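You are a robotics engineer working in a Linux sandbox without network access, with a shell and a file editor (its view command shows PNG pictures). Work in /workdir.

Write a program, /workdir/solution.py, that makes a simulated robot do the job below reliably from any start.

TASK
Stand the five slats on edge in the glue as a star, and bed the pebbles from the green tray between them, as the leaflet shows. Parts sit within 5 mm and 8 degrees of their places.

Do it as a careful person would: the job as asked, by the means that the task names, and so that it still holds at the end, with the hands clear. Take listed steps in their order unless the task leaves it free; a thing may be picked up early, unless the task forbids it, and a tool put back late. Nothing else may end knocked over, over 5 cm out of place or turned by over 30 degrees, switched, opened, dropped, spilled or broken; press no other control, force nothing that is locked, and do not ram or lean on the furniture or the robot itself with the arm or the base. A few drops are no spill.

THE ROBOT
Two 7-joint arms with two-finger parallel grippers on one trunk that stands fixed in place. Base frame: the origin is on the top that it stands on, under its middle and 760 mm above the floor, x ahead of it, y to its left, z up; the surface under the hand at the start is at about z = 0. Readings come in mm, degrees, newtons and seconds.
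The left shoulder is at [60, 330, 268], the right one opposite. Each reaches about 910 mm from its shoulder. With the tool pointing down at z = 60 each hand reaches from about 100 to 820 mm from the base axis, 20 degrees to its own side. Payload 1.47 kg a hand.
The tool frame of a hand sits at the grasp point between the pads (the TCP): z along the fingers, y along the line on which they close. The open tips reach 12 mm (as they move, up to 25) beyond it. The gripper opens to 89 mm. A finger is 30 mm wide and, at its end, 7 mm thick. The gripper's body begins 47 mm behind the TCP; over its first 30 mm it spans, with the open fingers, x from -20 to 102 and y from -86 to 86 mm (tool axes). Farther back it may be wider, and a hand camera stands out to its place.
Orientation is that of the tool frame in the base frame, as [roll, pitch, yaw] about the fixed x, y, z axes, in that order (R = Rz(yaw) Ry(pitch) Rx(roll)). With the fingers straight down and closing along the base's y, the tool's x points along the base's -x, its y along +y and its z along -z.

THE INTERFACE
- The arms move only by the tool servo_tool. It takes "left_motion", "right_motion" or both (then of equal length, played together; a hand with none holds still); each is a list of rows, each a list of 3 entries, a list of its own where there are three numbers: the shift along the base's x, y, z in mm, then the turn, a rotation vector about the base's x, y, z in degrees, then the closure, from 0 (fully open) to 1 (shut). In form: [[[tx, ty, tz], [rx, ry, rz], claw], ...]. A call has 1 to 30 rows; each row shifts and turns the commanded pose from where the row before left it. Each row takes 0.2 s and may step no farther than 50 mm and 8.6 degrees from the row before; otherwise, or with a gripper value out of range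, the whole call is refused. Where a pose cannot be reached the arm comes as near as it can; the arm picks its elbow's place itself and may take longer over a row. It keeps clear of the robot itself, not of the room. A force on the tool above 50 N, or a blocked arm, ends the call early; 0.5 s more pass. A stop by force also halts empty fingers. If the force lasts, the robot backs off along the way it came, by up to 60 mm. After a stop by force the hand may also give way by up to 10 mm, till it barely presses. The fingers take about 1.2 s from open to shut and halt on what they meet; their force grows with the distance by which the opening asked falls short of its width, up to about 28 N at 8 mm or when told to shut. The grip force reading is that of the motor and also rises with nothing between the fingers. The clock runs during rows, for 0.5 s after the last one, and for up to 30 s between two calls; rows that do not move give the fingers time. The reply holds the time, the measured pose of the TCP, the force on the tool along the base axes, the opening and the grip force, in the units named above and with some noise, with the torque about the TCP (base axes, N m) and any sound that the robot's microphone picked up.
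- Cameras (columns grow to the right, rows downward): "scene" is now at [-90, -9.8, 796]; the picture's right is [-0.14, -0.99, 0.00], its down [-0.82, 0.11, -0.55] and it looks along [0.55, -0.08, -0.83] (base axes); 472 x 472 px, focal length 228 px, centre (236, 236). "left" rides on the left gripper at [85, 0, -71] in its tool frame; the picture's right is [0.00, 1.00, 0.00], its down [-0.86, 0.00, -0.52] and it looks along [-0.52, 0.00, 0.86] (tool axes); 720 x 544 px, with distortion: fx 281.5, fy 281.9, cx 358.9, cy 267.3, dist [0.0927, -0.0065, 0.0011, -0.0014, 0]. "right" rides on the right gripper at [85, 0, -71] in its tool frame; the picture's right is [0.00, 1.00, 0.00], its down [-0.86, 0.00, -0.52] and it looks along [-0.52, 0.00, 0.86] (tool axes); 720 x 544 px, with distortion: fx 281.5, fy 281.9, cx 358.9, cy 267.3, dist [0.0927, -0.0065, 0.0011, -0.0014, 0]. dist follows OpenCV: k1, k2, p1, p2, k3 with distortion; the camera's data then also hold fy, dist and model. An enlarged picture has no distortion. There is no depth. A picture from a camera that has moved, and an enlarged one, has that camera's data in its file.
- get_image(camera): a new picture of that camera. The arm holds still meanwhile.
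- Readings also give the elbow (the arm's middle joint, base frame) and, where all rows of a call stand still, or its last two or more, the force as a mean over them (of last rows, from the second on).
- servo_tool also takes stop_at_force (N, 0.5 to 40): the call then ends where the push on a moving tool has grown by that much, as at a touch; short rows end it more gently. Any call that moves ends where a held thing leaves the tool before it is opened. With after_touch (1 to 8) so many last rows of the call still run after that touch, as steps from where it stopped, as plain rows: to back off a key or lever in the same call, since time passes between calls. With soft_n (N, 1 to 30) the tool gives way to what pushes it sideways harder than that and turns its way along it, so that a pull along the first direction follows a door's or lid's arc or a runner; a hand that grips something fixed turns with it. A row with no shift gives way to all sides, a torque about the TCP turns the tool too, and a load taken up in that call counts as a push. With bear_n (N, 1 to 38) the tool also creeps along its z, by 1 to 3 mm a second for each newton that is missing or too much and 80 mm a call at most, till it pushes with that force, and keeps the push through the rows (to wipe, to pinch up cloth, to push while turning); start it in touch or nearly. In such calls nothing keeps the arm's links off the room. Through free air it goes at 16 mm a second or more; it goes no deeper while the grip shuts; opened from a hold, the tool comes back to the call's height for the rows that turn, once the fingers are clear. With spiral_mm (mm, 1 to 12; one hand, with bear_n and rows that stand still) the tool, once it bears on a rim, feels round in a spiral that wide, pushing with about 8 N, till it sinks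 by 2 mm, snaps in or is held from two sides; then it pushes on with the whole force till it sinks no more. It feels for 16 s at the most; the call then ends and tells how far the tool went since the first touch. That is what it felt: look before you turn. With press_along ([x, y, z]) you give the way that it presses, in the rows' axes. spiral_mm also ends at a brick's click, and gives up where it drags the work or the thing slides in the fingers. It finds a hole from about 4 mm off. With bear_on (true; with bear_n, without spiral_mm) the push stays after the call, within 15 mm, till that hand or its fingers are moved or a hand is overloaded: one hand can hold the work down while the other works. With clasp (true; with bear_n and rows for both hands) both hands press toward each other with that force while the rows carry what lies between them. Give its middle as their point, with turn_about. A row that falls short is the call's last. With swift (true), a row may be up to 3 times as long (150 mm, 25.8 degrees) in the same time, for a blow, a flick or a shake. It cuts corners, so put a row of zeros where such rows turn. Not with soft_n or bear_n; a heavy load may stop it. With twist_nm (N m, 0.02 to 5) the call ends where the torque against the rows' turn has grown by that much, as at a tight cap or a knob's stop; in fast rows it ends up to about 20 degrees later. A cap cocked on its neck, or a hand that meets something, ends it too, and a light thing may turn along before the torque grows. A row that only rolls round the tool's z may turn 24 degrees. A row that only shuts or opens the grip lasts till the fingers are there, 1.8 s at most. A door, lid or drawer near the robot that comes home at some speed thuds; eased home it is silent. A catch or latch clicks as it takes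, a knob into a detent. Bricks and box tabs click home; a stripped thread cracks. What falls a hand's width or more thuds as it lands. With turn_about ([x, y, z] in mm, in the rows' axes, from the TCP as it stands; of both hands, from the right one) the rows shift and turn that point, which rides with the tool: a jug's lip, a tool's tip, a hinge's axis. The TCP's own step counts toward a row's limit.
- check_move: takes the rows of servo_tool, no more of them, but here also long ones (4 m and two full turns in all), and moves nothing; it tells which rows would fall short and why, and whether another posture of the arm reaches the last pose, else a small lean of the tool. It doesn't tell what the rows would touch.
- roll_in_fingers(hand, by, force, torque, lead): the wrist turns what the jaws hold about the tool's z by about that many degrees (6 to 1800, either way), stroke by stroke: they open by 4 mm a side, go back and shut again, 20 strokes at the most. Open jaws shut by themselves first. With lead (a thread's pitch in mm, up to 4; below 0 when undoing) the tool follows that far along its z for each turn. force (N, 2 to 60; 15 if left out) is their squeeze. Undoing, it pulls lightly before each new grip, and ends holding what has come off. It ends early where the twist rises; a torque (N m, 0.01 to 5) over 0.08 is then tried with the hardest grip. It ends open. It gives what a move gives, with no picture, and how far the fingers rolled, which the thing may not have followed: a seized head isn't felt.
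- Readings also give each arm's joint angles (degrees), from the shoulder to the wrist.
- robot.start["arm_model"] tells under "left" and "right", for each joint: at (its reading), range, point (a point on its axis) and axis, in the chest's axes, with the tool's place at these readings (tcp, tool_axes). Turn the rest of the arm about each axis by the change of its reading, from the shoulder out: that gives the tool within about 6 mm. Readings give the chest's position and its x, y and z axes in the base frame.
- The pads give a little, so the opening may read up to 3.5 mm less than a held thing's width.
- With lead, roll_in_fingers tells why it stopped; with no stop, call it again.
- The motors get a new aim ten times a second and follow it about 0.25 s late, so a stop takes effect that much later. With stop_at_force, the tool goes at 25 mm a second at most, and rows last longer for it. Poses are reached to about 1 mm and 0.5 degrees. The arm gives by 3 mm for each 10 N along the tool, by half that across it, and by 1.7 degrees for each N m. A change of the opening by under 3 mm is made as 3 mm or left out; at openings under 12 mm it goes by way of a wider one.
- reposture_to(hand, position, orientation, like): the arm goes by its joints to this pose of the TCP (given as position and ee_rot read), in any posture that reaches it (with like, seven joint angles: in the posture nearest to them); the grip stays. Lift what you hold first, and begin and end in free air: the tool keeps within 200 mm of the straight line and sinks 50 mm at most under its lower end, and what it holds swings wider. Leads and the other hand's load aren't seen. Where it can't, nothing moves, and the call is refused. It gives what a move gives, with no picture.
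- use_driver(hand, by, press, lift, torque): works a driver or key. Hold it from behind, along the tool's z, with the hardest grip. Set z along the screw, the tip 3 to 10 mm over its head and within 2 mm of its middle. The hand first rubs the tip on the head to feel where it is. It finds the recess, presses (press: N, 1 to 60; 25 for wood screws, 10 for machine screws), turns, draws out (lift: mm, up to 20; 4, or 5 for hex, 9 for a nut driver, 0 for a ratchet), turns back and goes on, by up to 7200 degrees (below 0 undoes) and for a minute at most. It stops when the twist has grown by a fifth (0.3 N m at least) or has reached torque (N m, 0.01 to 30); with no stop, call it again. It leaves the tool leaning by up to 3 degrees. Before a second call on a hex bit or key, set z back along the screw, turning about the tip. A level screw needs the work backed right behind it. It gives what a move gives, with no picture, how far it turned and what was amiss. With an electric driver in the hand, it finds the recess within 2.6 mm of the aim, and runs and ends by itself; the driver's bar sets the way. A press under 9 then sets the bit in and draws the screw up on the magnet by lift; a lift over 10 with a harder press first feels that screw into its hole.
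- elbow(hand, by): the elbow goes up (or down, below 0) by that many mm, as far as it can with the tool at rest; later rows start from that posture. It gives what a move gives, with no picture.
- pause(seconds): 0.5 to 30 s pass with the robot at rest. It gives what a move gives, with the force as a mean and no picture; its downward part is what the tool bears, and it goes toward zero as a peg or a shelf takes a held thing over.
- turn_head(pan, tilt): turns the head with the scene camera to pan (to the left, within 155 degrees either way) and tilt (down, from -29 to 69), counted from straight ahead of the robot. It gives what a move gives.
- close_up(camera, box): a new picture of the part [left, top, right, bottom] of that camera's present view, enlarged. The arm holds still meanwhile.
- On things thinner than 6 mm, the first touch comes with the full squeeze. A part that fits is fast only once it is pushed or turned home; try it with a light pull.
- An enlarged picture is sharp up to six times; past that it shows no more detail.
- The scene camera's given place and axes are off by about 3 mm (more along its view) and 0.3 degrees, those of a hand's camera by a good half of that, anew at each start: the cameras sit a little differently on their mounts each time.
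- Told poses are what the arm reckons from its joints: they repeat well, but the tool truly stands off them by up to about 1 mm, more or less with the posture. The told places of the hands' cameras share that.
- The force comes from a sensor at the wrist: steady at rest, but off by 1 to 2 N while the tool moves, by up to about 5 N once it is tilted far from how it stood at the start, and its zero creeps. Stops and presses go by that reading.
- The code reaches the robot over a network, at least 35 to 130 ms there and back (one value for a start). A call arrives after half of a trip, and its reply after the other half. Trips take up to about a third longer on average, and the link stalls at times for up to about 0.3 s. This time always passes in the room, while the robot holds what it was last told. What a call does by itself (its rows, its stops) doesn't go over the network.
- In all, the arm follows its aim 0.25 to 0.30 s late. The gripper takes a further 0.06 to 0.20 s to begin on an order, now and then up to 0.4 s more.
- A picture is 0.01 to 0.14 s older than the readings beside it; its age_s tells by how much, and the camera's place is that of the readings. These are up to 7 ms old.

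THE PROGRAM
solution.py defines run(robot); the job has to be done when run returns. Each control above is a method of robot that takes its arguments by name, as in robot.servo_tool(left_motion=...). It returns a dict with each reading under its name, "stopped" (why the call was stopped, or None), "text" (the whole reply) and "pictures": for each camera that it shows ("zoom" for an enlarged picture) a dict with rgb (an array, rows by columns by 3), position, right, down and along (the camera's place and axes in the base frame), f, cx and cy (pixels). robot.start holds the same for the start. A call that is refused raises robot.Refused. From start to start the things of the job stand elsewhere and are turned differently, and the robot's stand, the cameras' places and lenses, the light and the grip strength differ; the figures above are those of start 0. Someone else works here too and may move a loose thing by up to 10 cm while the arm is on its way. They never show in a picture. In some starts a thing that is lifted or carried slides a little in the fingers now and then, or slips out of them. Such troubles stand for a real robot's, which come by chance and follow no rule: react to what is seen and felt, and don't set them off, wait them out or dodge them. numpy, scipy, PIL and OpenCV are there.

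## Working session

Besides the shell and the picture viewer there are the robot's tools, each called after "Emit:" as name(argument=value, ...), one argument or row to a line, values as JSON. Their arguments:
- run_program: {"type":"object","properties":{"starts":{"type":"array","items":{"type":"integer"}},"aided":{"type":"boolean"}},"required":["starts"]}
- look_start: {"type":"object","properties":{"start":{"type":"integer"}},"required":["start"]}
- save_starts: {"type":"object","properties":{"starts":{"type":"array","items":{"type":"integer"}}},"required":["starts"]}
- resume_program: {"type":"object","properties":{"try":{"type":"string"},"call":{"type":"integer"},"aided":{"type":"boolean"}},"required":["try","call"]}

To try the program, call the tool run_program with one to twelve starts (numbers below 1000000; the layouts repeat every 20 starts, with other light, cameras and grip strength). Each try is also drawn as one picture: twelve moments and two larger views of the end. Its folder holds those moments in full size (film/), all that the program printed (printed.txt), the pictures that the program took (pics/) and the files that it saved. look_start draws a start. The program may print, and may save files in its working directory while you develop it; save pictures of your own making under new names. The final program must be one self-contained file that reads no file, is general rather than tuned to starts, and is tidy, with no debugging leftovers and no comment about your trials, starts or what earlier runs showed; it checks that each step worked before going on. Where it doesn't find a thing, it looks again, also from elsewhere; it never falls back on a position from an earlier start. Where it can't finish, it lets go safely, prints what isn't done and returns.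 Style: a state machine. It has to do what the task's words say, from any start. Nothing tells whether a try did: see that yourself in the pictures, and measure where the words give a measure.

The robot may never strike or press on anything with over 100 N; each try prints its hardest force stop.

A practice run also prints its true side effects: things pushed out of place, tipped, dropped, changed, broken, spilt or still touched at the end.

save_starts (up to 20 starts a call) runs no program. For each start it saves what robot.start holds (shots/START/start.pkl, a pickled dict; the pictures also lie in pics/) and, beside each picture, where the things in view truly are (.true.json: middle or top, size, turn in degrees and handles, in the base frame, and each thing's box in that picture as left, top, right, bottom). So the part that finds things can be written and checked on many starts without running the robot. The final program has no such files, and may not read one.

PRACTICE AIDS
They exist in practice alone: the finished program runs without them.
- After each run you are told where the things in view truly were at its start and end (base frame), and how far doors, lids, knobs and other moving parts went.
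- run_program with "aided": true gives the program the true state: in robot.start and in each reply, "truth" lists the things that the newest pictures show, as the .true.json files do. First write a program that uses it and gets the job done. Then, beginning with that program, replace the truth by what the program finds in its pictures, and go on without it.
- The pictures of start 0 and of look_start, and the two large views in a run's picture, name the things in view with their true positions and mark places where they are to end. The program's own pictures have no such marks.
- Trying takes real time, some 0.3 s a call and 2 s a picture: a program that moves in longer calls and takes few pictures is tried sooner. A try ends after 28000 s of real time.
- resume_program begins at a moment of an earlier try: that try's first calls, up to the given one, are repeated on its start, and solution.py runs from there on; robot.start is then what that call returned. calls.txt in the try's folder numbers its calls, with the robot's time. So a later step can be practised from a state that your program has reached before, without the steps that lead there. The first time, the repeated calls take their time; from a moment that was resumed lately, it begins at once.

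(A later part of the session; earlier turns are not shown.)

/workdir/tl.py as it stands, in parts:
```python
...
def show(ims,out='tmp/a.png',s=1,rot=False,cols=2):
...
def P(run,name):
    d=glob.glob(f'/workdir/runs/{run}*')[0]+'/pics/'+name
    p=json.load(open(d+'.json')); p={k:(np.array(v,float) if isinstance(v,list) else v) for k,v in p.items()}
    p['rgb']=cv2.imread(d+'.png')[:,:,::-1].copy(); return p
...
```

```bash
cd /workdir; sed -n 420,760p core.py
```

```text
    """The smooth closed path through a polar picture that gathers the most gain."""
    count, size = gain.shape
    steps = np.arange(-3, 4)
    sources = np.clip(np.arange(size) + steps[:, None], 0, size - 1)
    total, choices = np.zeros(size), []
    for row in np.arange(-count // 4, count + count // 4) % count:
        options = total[sources] - 0.035 * steps[:, None] ** 2
        choices.append(sources[options.argmax(0), np.arange(size)])
        total = options.max(0) + gain[row]
    path = [total.argmax()]
    for choice in choices[:0:-1]:
        path.append(choice[path[-1]])
    return np.array(path[::-1])[count // 4:count // 4 + count]


def with_turn(pebble):
    """A pebble traced from straight above, with its turn and which side of it is up."""
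    yaws = np.arange(0.0, 360.0, 0.5)
    options = []
    for side in (1, -1):
        misses = radii_of(PEBBLE_SHAPE[pebble.kind], side * (ANGLES - yaws[:, None])) - pebble.radii
        spread = misses.std(-1)
        options.append((spread.min() * (1.0 if side > 0 else 1.5), side > 0, yaws[spread.argmin()]))
    miss, upright, yaw = min(options)
    radii = np.interp(ANGLES + yaw, ANGLES, pebble.radii, period=360)
    return replace(pebble, pose=np.append(pebble.pose[:2], wrap(yaw)), radii=radii, upright=upright, exact=True)


def find_pebbles(view, centre, half, floor_at, slats=()):
    """The pebbles in this region."""
    points = grid(centre, np.add(half, 18), 1.0)
    lifted = at_height(points, 14.0)
    colours = ndimage.gaussian_filter(view.colours(lifted), (1, 1, 0))
    usable = view.sees(lifted) & (box_distance(points - centre[:2], half) < 0)
    for slat in slats:
        usable &= slat.distance(points) > 4
    radius = np.linalg.norm(grid((0, 0), (18, 18), 1.0), axis=-1)
    kinds, fits = list(PEBBLE_SHAPE), []
    for kind in kinds:
        size = PEBBLE_SHAPE[kind][0]
        disc, ring = radius < size - 2, np.abs(radius - size - 4) < 1.5
        fits.append(usable * cv2.filter2D(likeness(colours, kind), -1, disc / disc.sum() - ring / ring.sum()))
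    best, which = np.max(fits, 0), np.argmax(fits, 0)
    pebbles = []
    for _ in range(30):
        i = np.unravel_index(best.argmax(), best.shape)
        if best[i] < 0.35:
            break
        kind = kinds[which[i]]
        pebble = trace_pebble(view, kind, points[i], floor_at(view, points[i]))
        if pebble is not None and all(other.distance(pebble.pose[:2]) > 4 for other in pebbles):
            pebbles.append(pebble)
        best[np.linalg.norm(points - points[i], axis=-1) < 14] = 0
    return pebbles


# ---------------------------------------------------------------- planning

@dataclass
class Grasp:
    pose: np.ndarray  # the tool's plane pose in the part's frame
    width: float
    lift: float  # the fingertips above the part's underside
    gap: float  # each finger's room as it comes down, open
    cost: float


class Surroundings:
    """What the fingers have to keep clear of."""

    def __init__(self, parts, tray):
        self.parts, self.tray = parts, tray

    def room(self, points, z):
        """The distance from points at this height to the nearest thing."""
        room = np.full(points.shape[:-1], 50.0)
        middle = points.reshape(-1, 2).mean(0)
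        reach = np.linalg.norm(points - middle, axis=-1).max()
        for part in self.parts:
            if part.floor + part.height > z - 1 and part.distance(middle) < reach + 10:
                room = np.minimum(room, part.distance(points))
        if self.tray is not None and z < 13.5:
            wall = box_distance(to_frame(self.tray, points), TRAY_HALF - 12) - 12 + TRAY_WALL / 2
            room = np.minimum(room, np.abs(wall) - TRAY_WALL / 2)
        return room

    def finger_room(self, tools, openings, z):
        """The fingers' least distance from anything, for each tool pose, with the tips at z."""
        room = []
        for half, inner, outer, rise in ((PLATE_HALF, 0.0, PLATE_THICKNESS, 0.0),
                                         (BAR_HALF, PLATE_THICKNESS, BAR_THICKNESS, 7.5)):
            x = np.r_[np.linspace(-half, half, 9), -half, half, -half, half]
            y = np.r_[[outer] * 9, [inner] * 2, [(inner + outer) / 2] * 2] + np.asarray(openings)[..., None] / 2
            y = np.concatenate([y, -y], -1)
            points = np.stack([np.broadcast_to(np.tile(x, 2), y.shape), y], -1)
            room.append(self.room(to_world(tools[..., None, :], points), z + rise).min(-1))
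        return np.minimum(*room)

    def hand_fits(self, tools):
        """Whether the hand keeps off the tall things at the back and beside the tray's right edge."""
        corners = to_world(tools[..., None, :], HAND_CORNERS)
        fits = corners[..., 0].max(-1) < BACK_LIMIT
        if self.tray is not None:
            beyond = -TRAY_HALF[1] - to_frame(self.tray, corners)[..., 1]
            fits &= (beyond < np.where(np.abs(HAND_CORNERS[:, 1]) > 60, 0, 35)).all(-1)
        return fits


def pebble_grasps(pebble):
    """Ways to pinch a pebble; with the pads' edges, where there is no room beside it."""
    outline = heading(ANGLES) * pebble.radii[:, None]
    tangent = np.roll(outline, -2, 0) - np.roll(outline, 2, 0)
    grasps = []
    for angle in np.arange(0.0, 360.0, 5.0):
        along, across = turned(outline, -angle).T
        slopes = turned(tangent, -angle)
        for offset in (0, 4, 7, 10, 12, 14, 15, 16, 17):
            covered = along > offset - PAD_HALF
            ends = np.where(covered, across, -99).argmax(), np.where(covered, across, 99).argmin()
            width = across[ends[0]] - across[ends[1]]
            skew = abs(np.degrees(np.arctan2(along[ends[0]] - along[ends[1]], width)))
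            slope = max(np.degrees(np.arctan2(abs(slopes[k, 1]), abs(slopes[k, 0]))) for k in ends)
            margin = min(along[k] for k in ends) - (offset - PAD_HALF)
            if slope > 16 or skew > 16:
                continue
            cost = (skew / 9) ** 2 + (slope / 9) ** 2 + (max(0.0, 6 - margin) / 5) ** 2 + offset / 40
            point = turned((offset, (across[ends[0]] + across[ends[1]]) / 2), angle)
            grasps += [Grasp(np.append(point, angle + flip), width, 4.5, gap, cost + extra + flip / 1200)
                       for flip in (0, 180) for gap, extra in ((4.0, 0.0), (1.8, 1.5))]
    return grasps


def slat_grasps(slat):
    """Ways to hold a slat on edge by its faces."""
    return [Grasp(np.array([offset, 0.0, flip]), SLAT_THICKNESS, lift, gap, abs(offset) / 12 + shallow + narrow)
            for offset in np.arange(-40.0, 41.0, 8.0) for flip in (0, 180)
            for lift, shallow in ((10.0, 0.0), (15.0, 2.0)) for gap, narrow in ((6.0, 0.0), (3.0, 1.0))]


def release_opening(part, grasp):
    return grasp.width + (2 * grasp.gap if part.kind == "slat" else 2.6)


def plan_move(arm, part, here, goals, floor, there):
    """The best (cost, grasp, goal) that takes the part to one of the goals, or None.

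    goals: rows of (x, y, yaw, cost). here, there: the surroundings at both ends."""
    grasps = slat_grasps(part) if part.kind == "slat" else pebble_grasps(part)
    goals, options = np.asarray(goals, float), []
    for lift in {grasp.lift for grasp in grasps}:
        chosen = [grasp for grasp in grasps if grasp.lift == lift]
        poses = np.array([grasp.pose for grasp in chosen])
        tools = np.column_stack([to_world(part.pose, poses[:, :2]), part.pose[2] + poses[:, 2]])
        room = here.finger_room(tools, [grasp.width + 2 * grasp.gap for grasp in chosen], part.floor + lift)
        costs = np.array([grasp.cost for grasp in chosen]) + arm.strain(tools) + np.maximum(2.5 - room, 0) ** 2 / 2
        usable = np.flatnonzero(here.hand_fits(tools) & (room > -0.3))
        usable = usable[np.argsort(costs[usable])[:900]]
        if not len(usable):
            continue
        poses, openings = poses[usable], [release_opening(part, chosen[k]) for k in usable]
        for goal in goals:
            tools = np.column_stack([to_world(goal, poses[:, :2]), goal[2] + poses[:, 2]])
            room = there.finger_room(tools, openings, floor + lift)
            total = costs[usable] + goal[3] + arm.strain(tools) + np.maximum(1.5 - room, 0) ** 2
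            total[~there.hand_fits(tools) | (room < -1.0)] = np.inf
            options.append((total.min(), chosen[usable[total.argmin()]], goal[:3]))
    return min((option for option in options if option[0] < np.inf), key=lambda option: option[0], default=None)


# ---------------------------------------------------------------- moving

class Trouble(Exception):
    """A step did not go as meant."""


def orientation(yaw, tilt):
    return Rotation.from_euler("ZY", [yaw, tilt], degrees=True).as_matrix() @ DOWN


class Arm:
    """One arm: keeps its commanded pose, with the yaw counted on through the wrist's range."""

    def __init__(self, robot, side):
        self.robot, self.side = robot, side
        self.sign = 1 if side == "left" else -1
        self.reading = robot.start
        self.asked = self.opening
        self.adopt_reading()
        self.lens = robot.start["pictures"][side]
        self.camera_bias = self.lens["position"] - (self.pose[:3] + self.rotation @ MOUNT)
        self.mount_error = np.zeros(3)
        self.white = np.percentile(self.lens["rgb"].reshape(-1, 3), 90, axis=0)

    @property
    def position(self):
        return np.array(self.reading[self.side + "_position"], float)

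    @property
    def opening(self):
        return self.reading[self.side + "_opening"]

    def measured_rotation(self):
        return Rotation.from_euler("xyz", self.reading[self.side + "_ee_rot"], degrees=True).as_matrix()

    def bearing(self, points):
        return np.degrees(np.arctan2(points[..., 1] - 330.0 * self.sign, points[..., 0] - 60.0))

    def strain(self, tools):
        """A cost for tool poses that bring the wrist near the end of its range."""
        return np.maximum(1 - np.abs(wrap(tools[..., 2] - self.bearing(tools))) / 25, 0) * 0.6

    def adopt_reading(self):
        self.rotation = self.measured_rotation()
        yaw, tilt, _ = Rotation.from_matrix(self.rotation @ DOWN).as_euler("ZYX", degrees=True)
        wound = self.bearing(self.position) + 180 + self.sign * self.reading[self.side + "_joint angles"][6]
        self.pose = np.append(self.position, (wound + wrap(yaw - wound), tilt))

    def follow(self, poses, opening=None, **limits):
        """Plays one row for each pose. Tells whether the arm went all the way untouched."""
        self.asked = self.asked if opening is None else opening
        claw = float(np.clip(1 - self.asked / FULL_OPENING, 0, 1))
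        for first in range(0, len(poses), 30):
            rows, start = [], self.pose
            for pose in poses[first:first + 30]:
                rotation = orientation(*pose[3:])
                turn = Rotation.from_matrix(rotation @ self.rotation.T).as_rotvec(degrees=True)
                rows.append([(pose[:3] - self.pose[:3]).tolist(), turn.tolist(), claw])
                self.pose, self.rotation = pose, rotation
            self.reading = self.robot.servo_tool(**{self.side + "_motion": rows}, **limits)
            if self.reading["stopped"] and limits:
                way = self.pose - start
                self.pose = start + way * ((self.position - start[:3]) @ way[:3] / max(way[:3] @ way[:3], 1e-6))
            askew = np.degrees(Rotation.from_matrix(self.measured_rotation() @ self.rotation.T).magnitude())
            if np.linalg.norm(self.position - self.pose[:3]) > 3.5 or askew > 2.5:
                self.adopt_reading()
                return False
            if self.reading["stopped"]:
                return False
        return True

    def line(self, start, end, step):
        count = max(1, int(np.ceil(max(np.linalg.norm(end[:3] - start[:3]) / step,
                                       np.linalg.norm(end[3:] - start[3:]) / 8.0))))
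        return list(start + (end - start) * np.arange(1, count + 1)[:, None] / count)

    def travel(self, x, y, z, yaw, tilt=0.0, opening=None, step=35.0):
        """Goes over to a pose at the greater of both heights, keeping off the back."""
        for _ in range(3):
            bearing = self.bearing(np.array([x, y]))
            wound = self.pose[3] + wrap(yaw - self.pose[3]) - bearing
            end = np.array([x, y, z, bearing + (wound if -12 < wound < 372 else wound % 360), tilt])
            start, over = self.pose.copy(), end.copy()
            start[2] = over[2] = max(self.pose[2], z, CARRY_Z)
            level = self.line(start, over, step)
            for pose in level[:-1]:
                pose[0] = min(pose[0], BACK_LIMIT - turned(HAND_CORNERS, pose[3])[:, 0].max())
            poses, last = [], self.pose
            for pose in [start, *level, end]:
                if np.abs(pose - last).max() > 0.01:
                    poses += self.line(last, pose, step + 10)
                last = pose
            if self.follow(poses + [end], opening):
                return
            if self.reading["stopped"]:
                break
        raise Trouble(f"the {self.side} arm did not get there: {self.reading['stopped']}")

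    def rise(self, z, step=8.0):
        if z > self.pose[2] and not self.follow(self.line(self.pose, np.r_[self.pose[:2], z, self.pose[3:]], step)):
            raise Trouble(f"the {self.side} arm was stopped as it rose: {self.reading['stopped']}")

    def sink(self, z, step, force):
        """Goes straight down to z. Tells whether it touched something on the way."""
        poses = self.line(self.pose, np.r_[self.pose[:2], z, self.pose[3:]], step)
        return not self.follow(poses, stop_at_force=force)

    def grip(self, opening):
        self.follow([self.pose], opening)
        self.follow([self.pose])

    def view(self, picture):
        view = View(picture, picture["position"], self.white)
        view.position -= self.camera_bias + self.mount_error @ view.axes
        return view

    def look(self, centre=None, half=None, z=GLUE_Z, yaw=0.0):
        """A picture from where the hand is: the whole of it, or enlarged on a patch."""
        if centre is None:
            return self.view(self.robot.get_image(camera=self.side)["pictures"][self.side])
        aim = View(self.lens, self.pose[:3] + self.rotation @ MOUNT, 1.0)
        aim.axes = MOUNT_AXES @ self.rotation.T
        pixels = aim.pixels(at_height(grid(centre, half, min(half) / 4, yaw), z)).reshape(-1, 2)
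        size = aim.image.shape[1::-1]
        box = np.r_[np.clip(pixels.min(0), 0, size), np.clip(pixels.max(0) + 1, 0, size)]
        return self.view(self.robot.close_up(camera=self.side, box=[int(v) for v in box])["pictures"]["zoom"])

    def hold_camera(self, point, z, tilt=20.0, yaw=LOOK_YAW):
        """Brings the camera straight over a point, with the fingers open and out of the way."""
        self.travel(*(np.append(point[:2], z) - orientation(yaw, tilt) @ MOUNT), yaw, tilt, FULL_OPENING)

    def calibrate(self, board):
        """Takes the glue's white and finds how the camera sits, from the fingertips over the glue."""
        for shift in (-35.0, -10.0, -60.0):
            self.travel(board[0] - shift, board[1], CARRY_Z - 12, LOOK_YAW, opening=FULL_OPENING)
            zoom = self.robot.close_up(camera=self.side, box=[180, 220, 540, 400])["pictures"]["zoom"]
            error = fingertips(self.view(zoom)) - TIPS_IN_CAMERA
            if np.linalg.norm(error) < 6:
                self.mount_error = error
                return

    def park(self):
        self.travel(330.0, 450.0 * self.sign, 270.0, LOOK_YAW, opening=FULL_OPENING)


# ---------------------------------------------------------------- the job

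class State(Enum):
    PREPARE = auto()
    REVIEW = auto()
    FIND = auto()
    PLAN = auto()
    PICK = auto()
    CARRY = auto()
    SET_DOWN = auto()
    RECOVER = auto()
    FINISH = auto()
    END = auto()


class Job:
    def __init__(self, robot):
        self.robot = robot
        self.arms = {side: Arm(robot, side) for side in ("left", "right")}
        self.arm = None  # the arm at work
        self.places = [Place(step, kind, np.array(pose)) for step, (kind, poses) in enumerate(LEAFLET) for pose in poses]
        self.board = self.tray = None
        self.on_board, self.off_board = [], []  # the parts in the latest looks
        self.leads = []  # (kind, point) where a part was lost
        self.open_places = []
        self.place = self.part = self.grasp = self.goal = None
        self.holding = False
```

```bash
cd /workdir; sed -n 760,1062p core.py; cat dev.py; cat tl.py; cat mk.sh
```

```text
        self.holding = False
        self.troubles = 0

    def run(self):
        state = State.PREPARE
        while state is not State.END:
            try:
                state = getattr(self, state.name.lower())()
            except (Trouble, self.robot.Refused) as trouble:
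                print(f"{state.name}: {trouble}")
                self.troubles += 1
                state = (State.END if state is State.FINISH else
                         State.FINISH if self.troubles > 25 else State.RECOVER)

    # ---- helpers

    def use(self, side):
        """Puts this arm to work and the other one out of its way."""
        if self.arm is self.arms[side]:
            return
        self.arms["right" if side == "left" else "left"].park()
        self.arm = self.arms[side]
        if not self.arm.mount_error.any():
            self.locate_board()
            self.arm.calibrate(self.board)

    def floor_at(self, view, point):
        """The height that a part at this point rests on."""
        if box_distance(to_frame(self.board, point[:2]), BOARD_EDGES[:2]) < 0:
            return GLUE_Z
        if self.tray is not None and box_distance(to_frame(self.tray, point[:2]), TRAY_HALF) < 0:
            return TRAY_Z
        around = view.colours(at_height(point[:2] + 19 * heading(ANGLES), RACK_Z))
        return RACK_Z if brown(around).mean() > 0.22 else TABLE_Z

    def locate_board(self):
        """Measures the board from above and gives that view."""
        for lookout in (None, (360, 0), (330, -130), (330, 130), (400, 0)):
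            guess = self.board
            if lookout is not None:
                self.arm.hold_camera(lookout, 430.0)
                guess = find_board(self.arm.look(), np.array([360.0, lookout[1]]), (130, 200))
            if guess is None:
                continue
            self.arm.hold_camera(guess, 310.0)
            view = self.arm.look(guess, (125, 125))
            board = fit_board(view, guess)
            if board is not None:
                self.board = board
                glue = view.colours(at_height(grid(board, (80, 60), 3.0, board[2]), GLUE_Z)).reshape(-1, 3)
                glue = glue[glue.mean(-1) >= np.percentile(glue.mean(-1), 45)]
                gain = np.median(glue, 0)
                self.arm.white, view.image = self.arm.white * gain, view.image / gain
                return view
        raise Trouble("the glued board is not to be seen")

    def look_closely(self, pebble):
        """The pebble seen from straight above, with its turn, or None."""
        self.arm.hold_camera(pebble.pose, 205.0, tilt=8.0)
        view = self.arm.look(pebble.pose, (22, 22), pebble.floor + 8)
        seen = trace_pebble(view, pebble.kind, pebble.pose, pebble.floor)
        return with_turn(seen) if seen is not None and apart(seen.pose, pebble.pose) < 5 else None

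    def look_over(self, centre, half, kind):
        """The parts that lie in this region and not on the board."""
        self.arm.hold_camera(centre, 130 + 1.5 * max(half))
        view = self.arm.look(centre, np.add(half, 20))
        slats = find_slats(view, centre, half, self.floor_at) if kind == "slat" else []
        if kind != "slat":
            self.tray = self.tray if (tray := find_tray(view, centre, np.add(half, 20))) is None else tray
        parts = slats if kind == "slat" else find_pebbles(view, centre, half, self.floor_at)
        return [part for part in parts if part.floor != GLUE_Z]

    def stock_regions(self, kind):
        """Where to look for a part: the likeliest region first."""
        yield from ((point, (110, 110)) for lost, point in self.leads if lost == kind)
        if kind == "slat":
            for shift in ((10, 240), (-60, 200), (60, 330), (0, -200)):
                yield self.board[:2] + shift, (130, 150)
            return
        for lookout in ((400, self.board[1] - 250), (350, self.board[1] - 350)):
            if self.tray is None:
                self.arm.hold_camera(lookout, 430.0)
                self.tray = find_tray(self.arm.look(), lookout, (220, 300))
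            if self.tray is not None:
                yield self.tray[:2], TRAY_HALF + 5
                self.tray = None

    def surroundings(self):
        return Surroundings([part for part in self.on_board + self.off_board if part is not self.part], self.tray)

    def goals_for(self, place, there):
        """Poses close to a place, with what it costs to be that far off it."""
        if place.kind == "slat":
            pose = compose(self.board, place.pose + np.append(np.sign(place.pose[:2]) * SLAT_EASE, 0))
            return [(*pose[:2], pose[2] + flip, 0.0) for flip in (0, 180)]
        pose = compose(self.board, place.pose)
        outline = to_world(pose, heading(ANGLES[::5]) * self.part.radii[::5, None])
        shifts = [np.zeros(2)] + [size * heading(angle) for size in (1.0, 2.0) for angle in np.arange(0.0, 360.0, 30.0)]
        return [(*(pose[:2] + shift), pose[2], 0.4 * shift @ shift) for shift in shifts
                if there.room(outline + shift, GLUE_Z + 8).min() > 1]

    def plan_to_place(self, part, here):
        """The best (cost, grasp, goal, place) straight to an open place, or None."""
        there, plans = self.surroundings(), []
        for place in self.open_places:
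            plan = plan_move(self.arm, part, here, self.goals_for(place, there), GLUE_Z, there)
            if plan is not None:
                plans.append((*plan, place))
                if plan[0] < 2 or part.kind == "slat":
                    break
        return min(plans, key=lambda plan: plan[0], default=None)

    def plan_by_tray(self):
        """A (cost, grasp, goal) to a free spot in the tray from which the pebble can go on well."""
        around = self.surroundings()
        spots = to_world(self.tray, grid((0, 0), TRAY_HALF - (60, 70), 4.0).reshape(-1, 2))
        spot = spots[around.room(spots, TRAY_Z).argmax()]
        best = None
        for yaw in self.open_places[0].pose[2] + self.board[2] + np.arange(0.0, 360.0, 45.0):
            plan = plan_move(self.arm, self.part, around, [(*spot, yaw, 0.0)], TRAY_Z, around)
            onward = plan and self.plan_to_place(replace(self.part, pose=plan[2], floor=TRAY_Z), around)
            if onward and (best is None or plan[0] + onward[0] < best[0]):
                best = (plan[0] + onward[0], *plan[1:])
        return best

    def tool_over(self, pose):
        return compose(pose, self.grasp.pose)

    def tool_height(self, floor):
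        return floor + self.grasp.lift + TIP_REACH

    def still_holding(self):
        return self.arm.opening > self.grasp.width - 4.5

    def check_hold(self):
        if not self.still_holding():
            raise Trouble(f"the {self.part.kind} part has left the fingers")

    # ---- states

    def prepare(self):
        self.use("left")
        return State.REVIEW

    def review(self):
        """Measures the board and all on it, and settles which places come next."""
        before, known = self.board, self.on_board
        view = self.locate_board()
        slats = find_slats(view, self.board, (90, 90), self.floor_at)
        pebbles = find_pebbles(view, self.board, (105, 105), self.floor_at, slats)
        self.on_board = [part for part in slats + pebbles if part.floor == GLUE_Z]
        for k, part in enumerate(self.on_board):
            if part.exact:
                continue
            spot = to_frame(self.board, part.pose[:2])
            same = [old for old in known if old.kind == part.kind and apart(to_frame(before, old.pose[:2]), spot) < 1]
            if same and same[0].exact:
                seen = replace(same[0], pose=compose(self.board, relative(before, same[0].pose)))
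            else:
                seen = self.look_closely(part)
            if seen is not None:
                self.on_board[k] = replace(seen, pose=np.append(part.pose[:2], seen.pose[2]))
        for place in self.places:
            pose = compose(self.board, place.pose)
            near = [part for part in self.on_board if part.kind == place.kind and apart(part.pose, pose) < 15]
            place.part = min(near, key=lambda part: apart(part.pose, pose), default=None)
        todo = [place for place in self.places
                if place.tries < 6 and not place.done(self.board, GOOD if place.tries < 3 else ALLOWED)]
        if not todo:
            return State.FINISH
        side = "left" if todo[0].kind == "slat" else "right"
        if self.arm.side != side:
            self.use(side)
            return State.REVIEW
        step = [place for place in todo if place.step == todo[0].step]
        self.open_places = [place for place in step if place.part is not None][:1] or step
        return State.FIND

    def find(self):
        """Chooses the part: one that lies amiss on the board, else one from the stock."""
        kind = self.open_places[0].kind
        settled = [place.part for place in self.places if place is not self.open_places[0]]
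        amiss = [part for part in self.on_board if part.kind == kind and part not in settled]
        if amiss:
            self.part = self.open_places[0].part or amiss[0]
            return State.PLAN
        for centre, half in self.stock_regions(kind):
            self.off_board = self.look_over(centre, half, kind)
            choices = [part for part in self.off_board if part.kind == kind]
            self.leads = [lead for lead in self.leads if lead[1] is not centre]
            for part in sorted(choices, key=lambda part: apart(part.pose, self.board)):
                seen = part if part.exact else self.look_closely(part)
                if seen is not None:
                    self.off_board[self.off_board.index(part)] = self.part = seen
                    return State.PLAN
        self.open_places[0].tries += 2
        raise Trouble(f"no {kind} part is to be found")

    def plan(self):
        plan = self.plan_to_place(self.part, self.surroundings())
        if self.part.kind != "slat" and (plan is None or plan[0] > 4):
            detour = self.plan_by_tray()
            if detour is not None and (plan is None or detour[0] + 1.5 < plan[0]):
                plan = (*detour, None)
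        if plan is None:
            self.open_places[0].tries += 2
            raise Trouble(f"the fingers have no room at the {self.part.kind} part")
        _, self.grasp, self.goal, self.place = plan
        return State.PICK

    def pick(self):
        arm, part, grasp = self.arm, self.part, self.grasp
        tool = self.tool_over(part.pose)
        arm.travel(*tool[:2], CARRY_Z, tool[2], opening=grasp.width + 2 * grasp.gap)
        if part.kind == "slat":
            view = arm.look(part.pose, (66, 24), part.floor + part.height, part.pose[2])
            seen = fit_slat(view, part.pose, part.floor, (True,), 3.0)
        else:
            view = arm.look(part.pose, (22, 22), part.floor + 8)
            seen = trace_pebble(view, part.kind, part.pose, part.floor)
        if seen is None or apart(seen.pose, part.pose) > 4:
            raise Trouble(f"the {part.kind} part is no longer where it was")
        part.pose = np.append(seen.pose[:2], seen.pose[2] if seen.exact else part.pose[2])
        tool = self.tool_over(part.pose)
        arm.travel(*tool[:2], CARRY_Z, tool[2])
        if arm.sink(self.tool_height(part.floor), 3.0, 2.5):
            raise Trouble(f"a finger met something {arm.pose[2] - self.tool_height(part.floor):.1f} mm too high")
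        arm.grip(max(0.0, grasp.width - 8))
        if abs(arm.opening + 1 - grasp.width) > 3:
            raise Trouble(f"the fingers closed to {arm.opening} mm on a width of {grasp.width:.1f} mm")
        self.holding = True
        self.on_board = [other for other in self.on_board if other is not part]
        self.off_board = [other for other in self.off_board if other is not part]
        arm.rise(CARRY_Z)
        self.check_hold()
        return State.CARRY

    def carry(self):
        tool = self.tool_over(self.goal)
        self.arm.travel(*tool[:2], CARRY_Z, tool[2], step=25.0)
        self.check_hold()
        if self.place is not None:
            board = register(self.arm.look(), self.board, [part for part in self.on_board if part.kind == "slat"])
            if board is None:
                raise Trouble("the board is no longer where it was")
            tool = self.tool_over(compose(board, relative(self.board, self.goal)))
            self.arm.travel(*tool[:2], CARRY_Z, tool[2])
        return State.SET_DOWN

    def set_down(self):
        arm, z = self.arm, self.tool_height(TRAY_Z if self.place is None else GLUE_Z)
        if self.place is not None:
            self.place.tries += 1
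        touched = arm.sink(z + 3, 2.5, 2.5) or arm.sink(z - 3, 0.6, 1.5)
        self.check_hold()
        if not touched or arm.pose[2] > z + 5:
            raise Trouble(f"the {self.part.kind} part came to rest {arm.pose[2] - z:.1f} mm off the height meant")
        self.let_go()
        return State.FIND if self.place is None else State.REVIEW

    def let_go(self):
        self.arm.grip(max(release_opening(self.part, self.grasp), self.arm.opening + 3.2))
        self.holding = False
        self.arm.rise(CARRY_Z)

    def put_back(self):
        """Sets the held part down where it was taken."""
        tool, z = self.tool_over(self.part.pose), self.tool_height(self.part.floor)
        self.arm.travel(*tool[:2], CARRY_Z, tool[2], step=25.0)
        if not self.arm.sink(z + 3, 2.5, 2.5):
            self.arm.sink(z - 3, 0.6, 1.5)
        self.let_go()

    def recover(self):
        """Gets the hand empty and clear."""
        if self.arm is None:
            return State.PREPARE
        if self.holding and not self.still_holding():
            self.holding = False
            self.leads.append((self.part.kind, self.arm.pose[:2].copy()))
        if not self.holding and self.arm.pose[2] < CARRY_Z - 15:
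            self.arm.grip(max(self.arm.asked, self.arm.opening + 4))
        self.arm.rise(CARRY_Z)
        if self.holding:
            self.put_back()
        return State.REVIEW

    def finish(self):
        missing = [place for place in self.places if self.board is None or not place.done(self.board, ALLOWED)]
        for place in missing:
            print(f"Not done: the {place.kind} part at {place.pose[:2].round().tolist()} on the board.")
        if not missing:
            print("The star is complete.")
        if self.holding:
            self.put_back()
        for arm in self.arms.values():
            arm.park()
        return State.END


def run(robot):
    Job(robot).run()


# ======================= development logging
import time as _time, pickle as _pickle
_T={'t':None,'n':0}
def _things(r):
    t=r.get('truth',[]); return t['things'] if isinstance(t,dict) else t
def _f(a,n=1): return np.round(np.asarray(a,float),n).tolist()
def _near(p,kind=None):
    T=[t for t in (_T['t'] or []) if kind is None or ('slat' in t['name'])==(kind=='slat')]
    if not T: return ''
    t=min(T,key=lambda t:apart(t['centre'],p))
    yaw=t['yaw']+(90 if kind=='slat' else 0)
    return f"[truth d {_f(np.array(t['centre'][:2])-p[:2])} z {t['centre'][2]} dyaw {wrap(yaw-p[2],180 if kind=='slat' else 360):.0f} tilt {t.get('tilt')}]"
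class _Spy:
    def __init__(s,r): s.r=r; s.start=r.start; s.Refused=r.Refused; s.k=0
    def __getattr__(s,name):
        f=getattr(s.r,name)
        def g(**kw):
            r=f(**kw); s.k+=1; _T['k']=s.k
            if r.get('pictures'): _T['n']+=1
            if 'truth' in r:
                new=_things(r)
                if new: _T['t']=new
            if 'time' in r: _T['time']=r['time']
            st=r.get('stopped')
            if st and 'as much as was asked' not in st: _log('   STOP',st)
            for l in r.get('text','').split('\n'):
                if 'sound' in l or 'hear' in l or 'short' in l: _log('   TEXT',l[:200])
            return r
        return g
_LOG=open('log.txt','w')
def _log(*a): print(*a,file=_LOG,flush=True)
_print=print
def print(*a,**k):
    _print(*a,**k)
    if 'file' not in k: _print('!!',*a,file=_LOG,flush=True)
_VS=[]
_view=Arm.view
def _v(s,pic):
    v=_view(s,pic); _VS.append((_T['n'],_T.get('state'),s.side,v.position.copy(),np.array(s.white))); return v
Arm.view=_v
def _wrapstate(name):
    f=getattr(Job,name)
    def g(s):
        _T['state']=name; t0=_time.process_time(); r=None
        try:
            r=f(s); return r
        finally:
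            h=f"{_T.get('k')} t{_T.get('time',0):.0f} p{_T['n']} {name} ({_time.process_time()-t0:.1f})"; a=s.arm
            if name=='review':
                _log(h,'board',_f(s.board,2),'white',_f(a.white,0),'n',len(s.on_board))
                for p in s.places:
                    if p.part is not None and (p is s.place or r is State.FINISH or not p.done(s.board,GOOD)):
                        d=relative(s.board,p.part.pose)-p.pose; d[2]=wrap(d[2],180 if p.kind=='slat' else 360)
                        _log('      ',p.kind,_f(p.pose),'err',_f(d),'%.1f'%np.hypot(*d[:2]),'up',p.part.upright,'ex',p.part.exact,_near(p.part.pose,p.kind))
            elif name=='find' and r: _log(h,s.part.kind,_f(s.part.pose),s.part.floor,s.part.upright,'of',len(s.off_board),_near(s.part.pose,s.part.kind))
            elif name=='plan' and r:
                g_=s.grasp; tool=compose(s.goal,g_.pose)
                _log(h,'grasp',_f(g_.pose),'w %.1f'%g_.width,g_.lift,g_.gap,'cost %.1f'%g_.cost,'to',_f(s.place.pose) if s.place else 'TRAY','shift',_f(relative(s.board,s.goal)[:2]-s.place.pose[:2]) if s.place else _f(s.goal),'room %.1f'%s.surroundings().finger_room(tool,release_opening(s.part,g_),GLUE_Z+g_.lift))
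            elif name in('pick','carry','set_down','recover'): _log(h,_f(a.pose),'off',_f(a.position-a.pose[:3]),'op',a.opening,'j7',a.reading[a.side+'_joint angles'][6],_f(s.part.pose) if name=='pick' else '')
            else: _log(h)
    setattr(Job,name,g)
for _s in State:
    if _s is not State.END: _wrapstate(_s.name.lower())
_sink=Arm.sink
def _sk(s,z,step,force):
    r=_sink(s,z,step,force); _log('      sink to %.1f'%z,r,_f(s.pose[:3]),'off',_f(s.position-s.pose[:3]),'F',s.reading[s.side+'_force'],'op',s.opening); return r
Arm.sink=_sk
_reg=register
def register(view,board,slats):
    r=_reg(view,board,slats); _log('      register',None if r is None else _f(r-board,2)); return r
_cal=Arm.calibrate
def _c(s,b): _cal(s,b); _log('      mount',s.side,_f(s.mount_error,2),'bias',_f(s.camera_bias))
Arm.calibrate=_c
def run(robot):
    j=Job(_Spy(robot))
    try: j.run()
    finally: _pickle.dump(_VS,open('views.pkl','wb'))
import pickle,cv2,numpy as np,sys,json,glob
def L(run,name): return pickle.load(open(glob.glob(f'/workdir/runs/{run}*')[0]+f'/{name}.pkl','rb'))
def show(ims,out='tmp/a.png',s=1,rot=False,cols=2):
    o=[]
    for im in ims:
        if rot: im=cv2.rotate(im,cv2.ROTATE_180)
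        if im.ndim==2: im=np.dstack([im]*3)
        o.append(cv2.resize(im,None,fx=s,fy=s,interpolation=cv2.INTER_CUBIC if s>=1 else cv2.INTER_AREA))
    H=max(i.shape[0] for i in o);W=max(i.shape[1] for i in o)
    cols=min(cols,len(o)); rows=-(-len(o)//cols)
    M=np.zeros((H*rows,W*cols,3),np.uint8)
    for k,i in enumerate(o): M[k//cols*H:k//cols*H+i.shape[0],k%cols*W:k%cols*W+i.shape[1]]=i
    cv2.imwrite('/workdir/'+out,M[:,:,::-1])
def P(run,name):
    d=glob.glob(f'/workdir/runs/{run}*')[0]+'/pics/'+name
    p=json.load(open(d+'.json')); p={k:(np.array(v,float) if isinstance(v,list) else v) for k,v in p.items()}
    p['rgb']=cv2.imread(d+'.png')[:,:,::-1].copy(); return p
ST=[0,1,6,8,11,13,19,25]
def D(s,name,run='009'): return pickle.load(open(f'/workdir/runs/{run}_start{s}/{name}.pkl','rb'))
cat /workdir/core.py /workdir/dev.py > /workdir/solution.py
```

View /workdir/runs/010_start2/film.png

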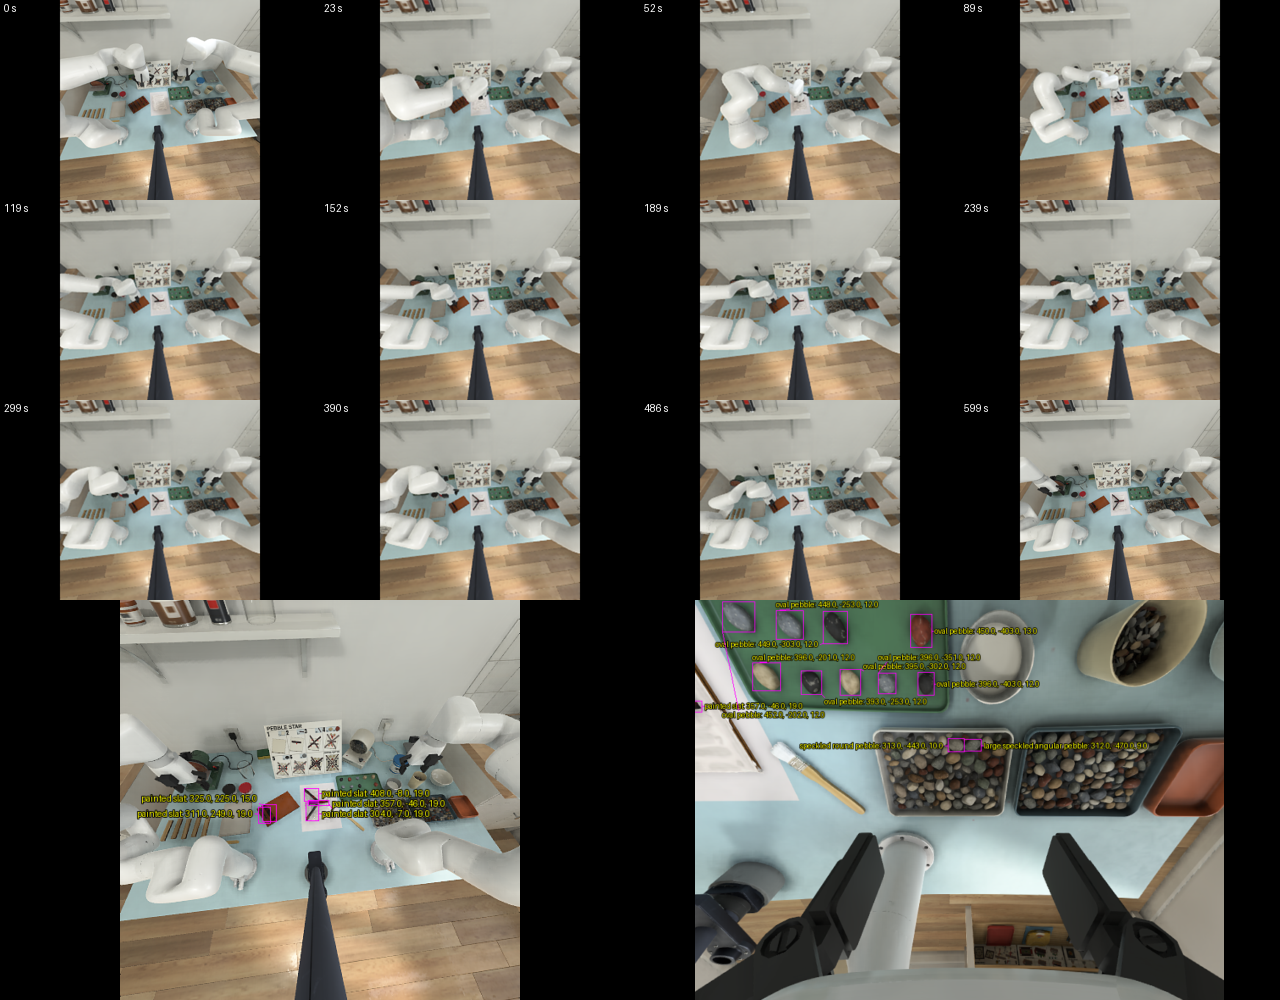

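```bash
cd /workdir; ls runs/010_start2/pics | head -90 | tr '\n' ' '; sed -n 1,30p runs/010_start2/calls.txt | cut -c1-200
```

```text
000_left.json 000_left.png 000_right.json 000_right.png 000_scene.json 000_scene.png 005_left.json 005_left.png 008_zoom.json 008_zoom.png 010_zoom.json 010_zoom.png 013_zoom.json 013_zoom.png 015_zoom.json 015_zoom.png 018_zoom.json 018_zoom.png 027_left.json 027_left.png 037_zoom.json 037_zoom.png 039_zoom.json 039_zoom.png 042_zoom.json 042_zoom.png 050_left.json 050_left.png 061_zoom.json 061_zoom.png 063_zoom.json 063_zoom.png 066_zoom.json 066_zoom.png 068_zoom.json 068_zoom.png 077_left.json 077_left.png 087_zoom.json 087_zoom.png 089_zoom.json 089_zoom.png 091_zoom.json 091_zoom.png 094_zoom.json 094_zoom.png 096_zoom.json 096_zoom.png 104_left.json 104_left.png 118_zoom.json 118_zoom.png 120_zoom.json 120_zoom.png 123_zoom.json 123_zoom.png 131_left.json 131_left.png 143_zoom.json 143_zoom.png 146_zoom.json 146_zoom.png 148_zoom.json 148_zoom.png 150_zoom.json 150_zoom.png 152_zoom.json 152_zoom.png 160_left.json 160_left.png 171_zoom.json 171_zoom.png 174_zoom.json 174_zoom.png 176_zoom.json 176_zoom.png 178_zoom.json 178_zoom.png 180_zoom.json 180_zoom.png 183_zoom.json 183_zoom.png 185_zoom.json 185_zoom.png 187_zoom.json 187_zoom.png 189_zoom.json 189_zoom.png 192_zoom.json 192_zoom.png 1 5.8 s servo_tool
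2 11.5 s servo_tool
3 11.6 s get_image
4 18.2 s servo_tool
5 18.3 s close_up
6 20.7 s servo_tool
7 20.9 s close_up
8 23.2 s servo_tool
9 23.4 s close_up
10 26.7 s servo_tool
11 26.9 s close_up
12 34.2 s servo_tool
13 34.3 s close_up
14 35.4 s servo_tool
15 38.3 s servo_tool
16 39.9 s servo_tool
17 40.7 s servo_tool
18 42.4 s servo_tool
19 44.9 s servo_tool
20 45.1 s get_image
21 46.2 s servo_tool
22 49.3 s servo_tool
23 51.6 s servo_tool
24 52.9 s servo_tool
25 53.8 s servo_tool
26 55.5 s servo_tool
27 59.6 s servo_tool
28 59.7 s close_up
29 63.7 s servo_tool
30 63.9 s close_up
```

```bash
cd /workdir; python3 -c "
from tl import *
show([P('010',n)['rgb'] for n in ['087_zoom','094_zoom','104_left','077_left']],s=1)
"
```

```text
(no output)
```

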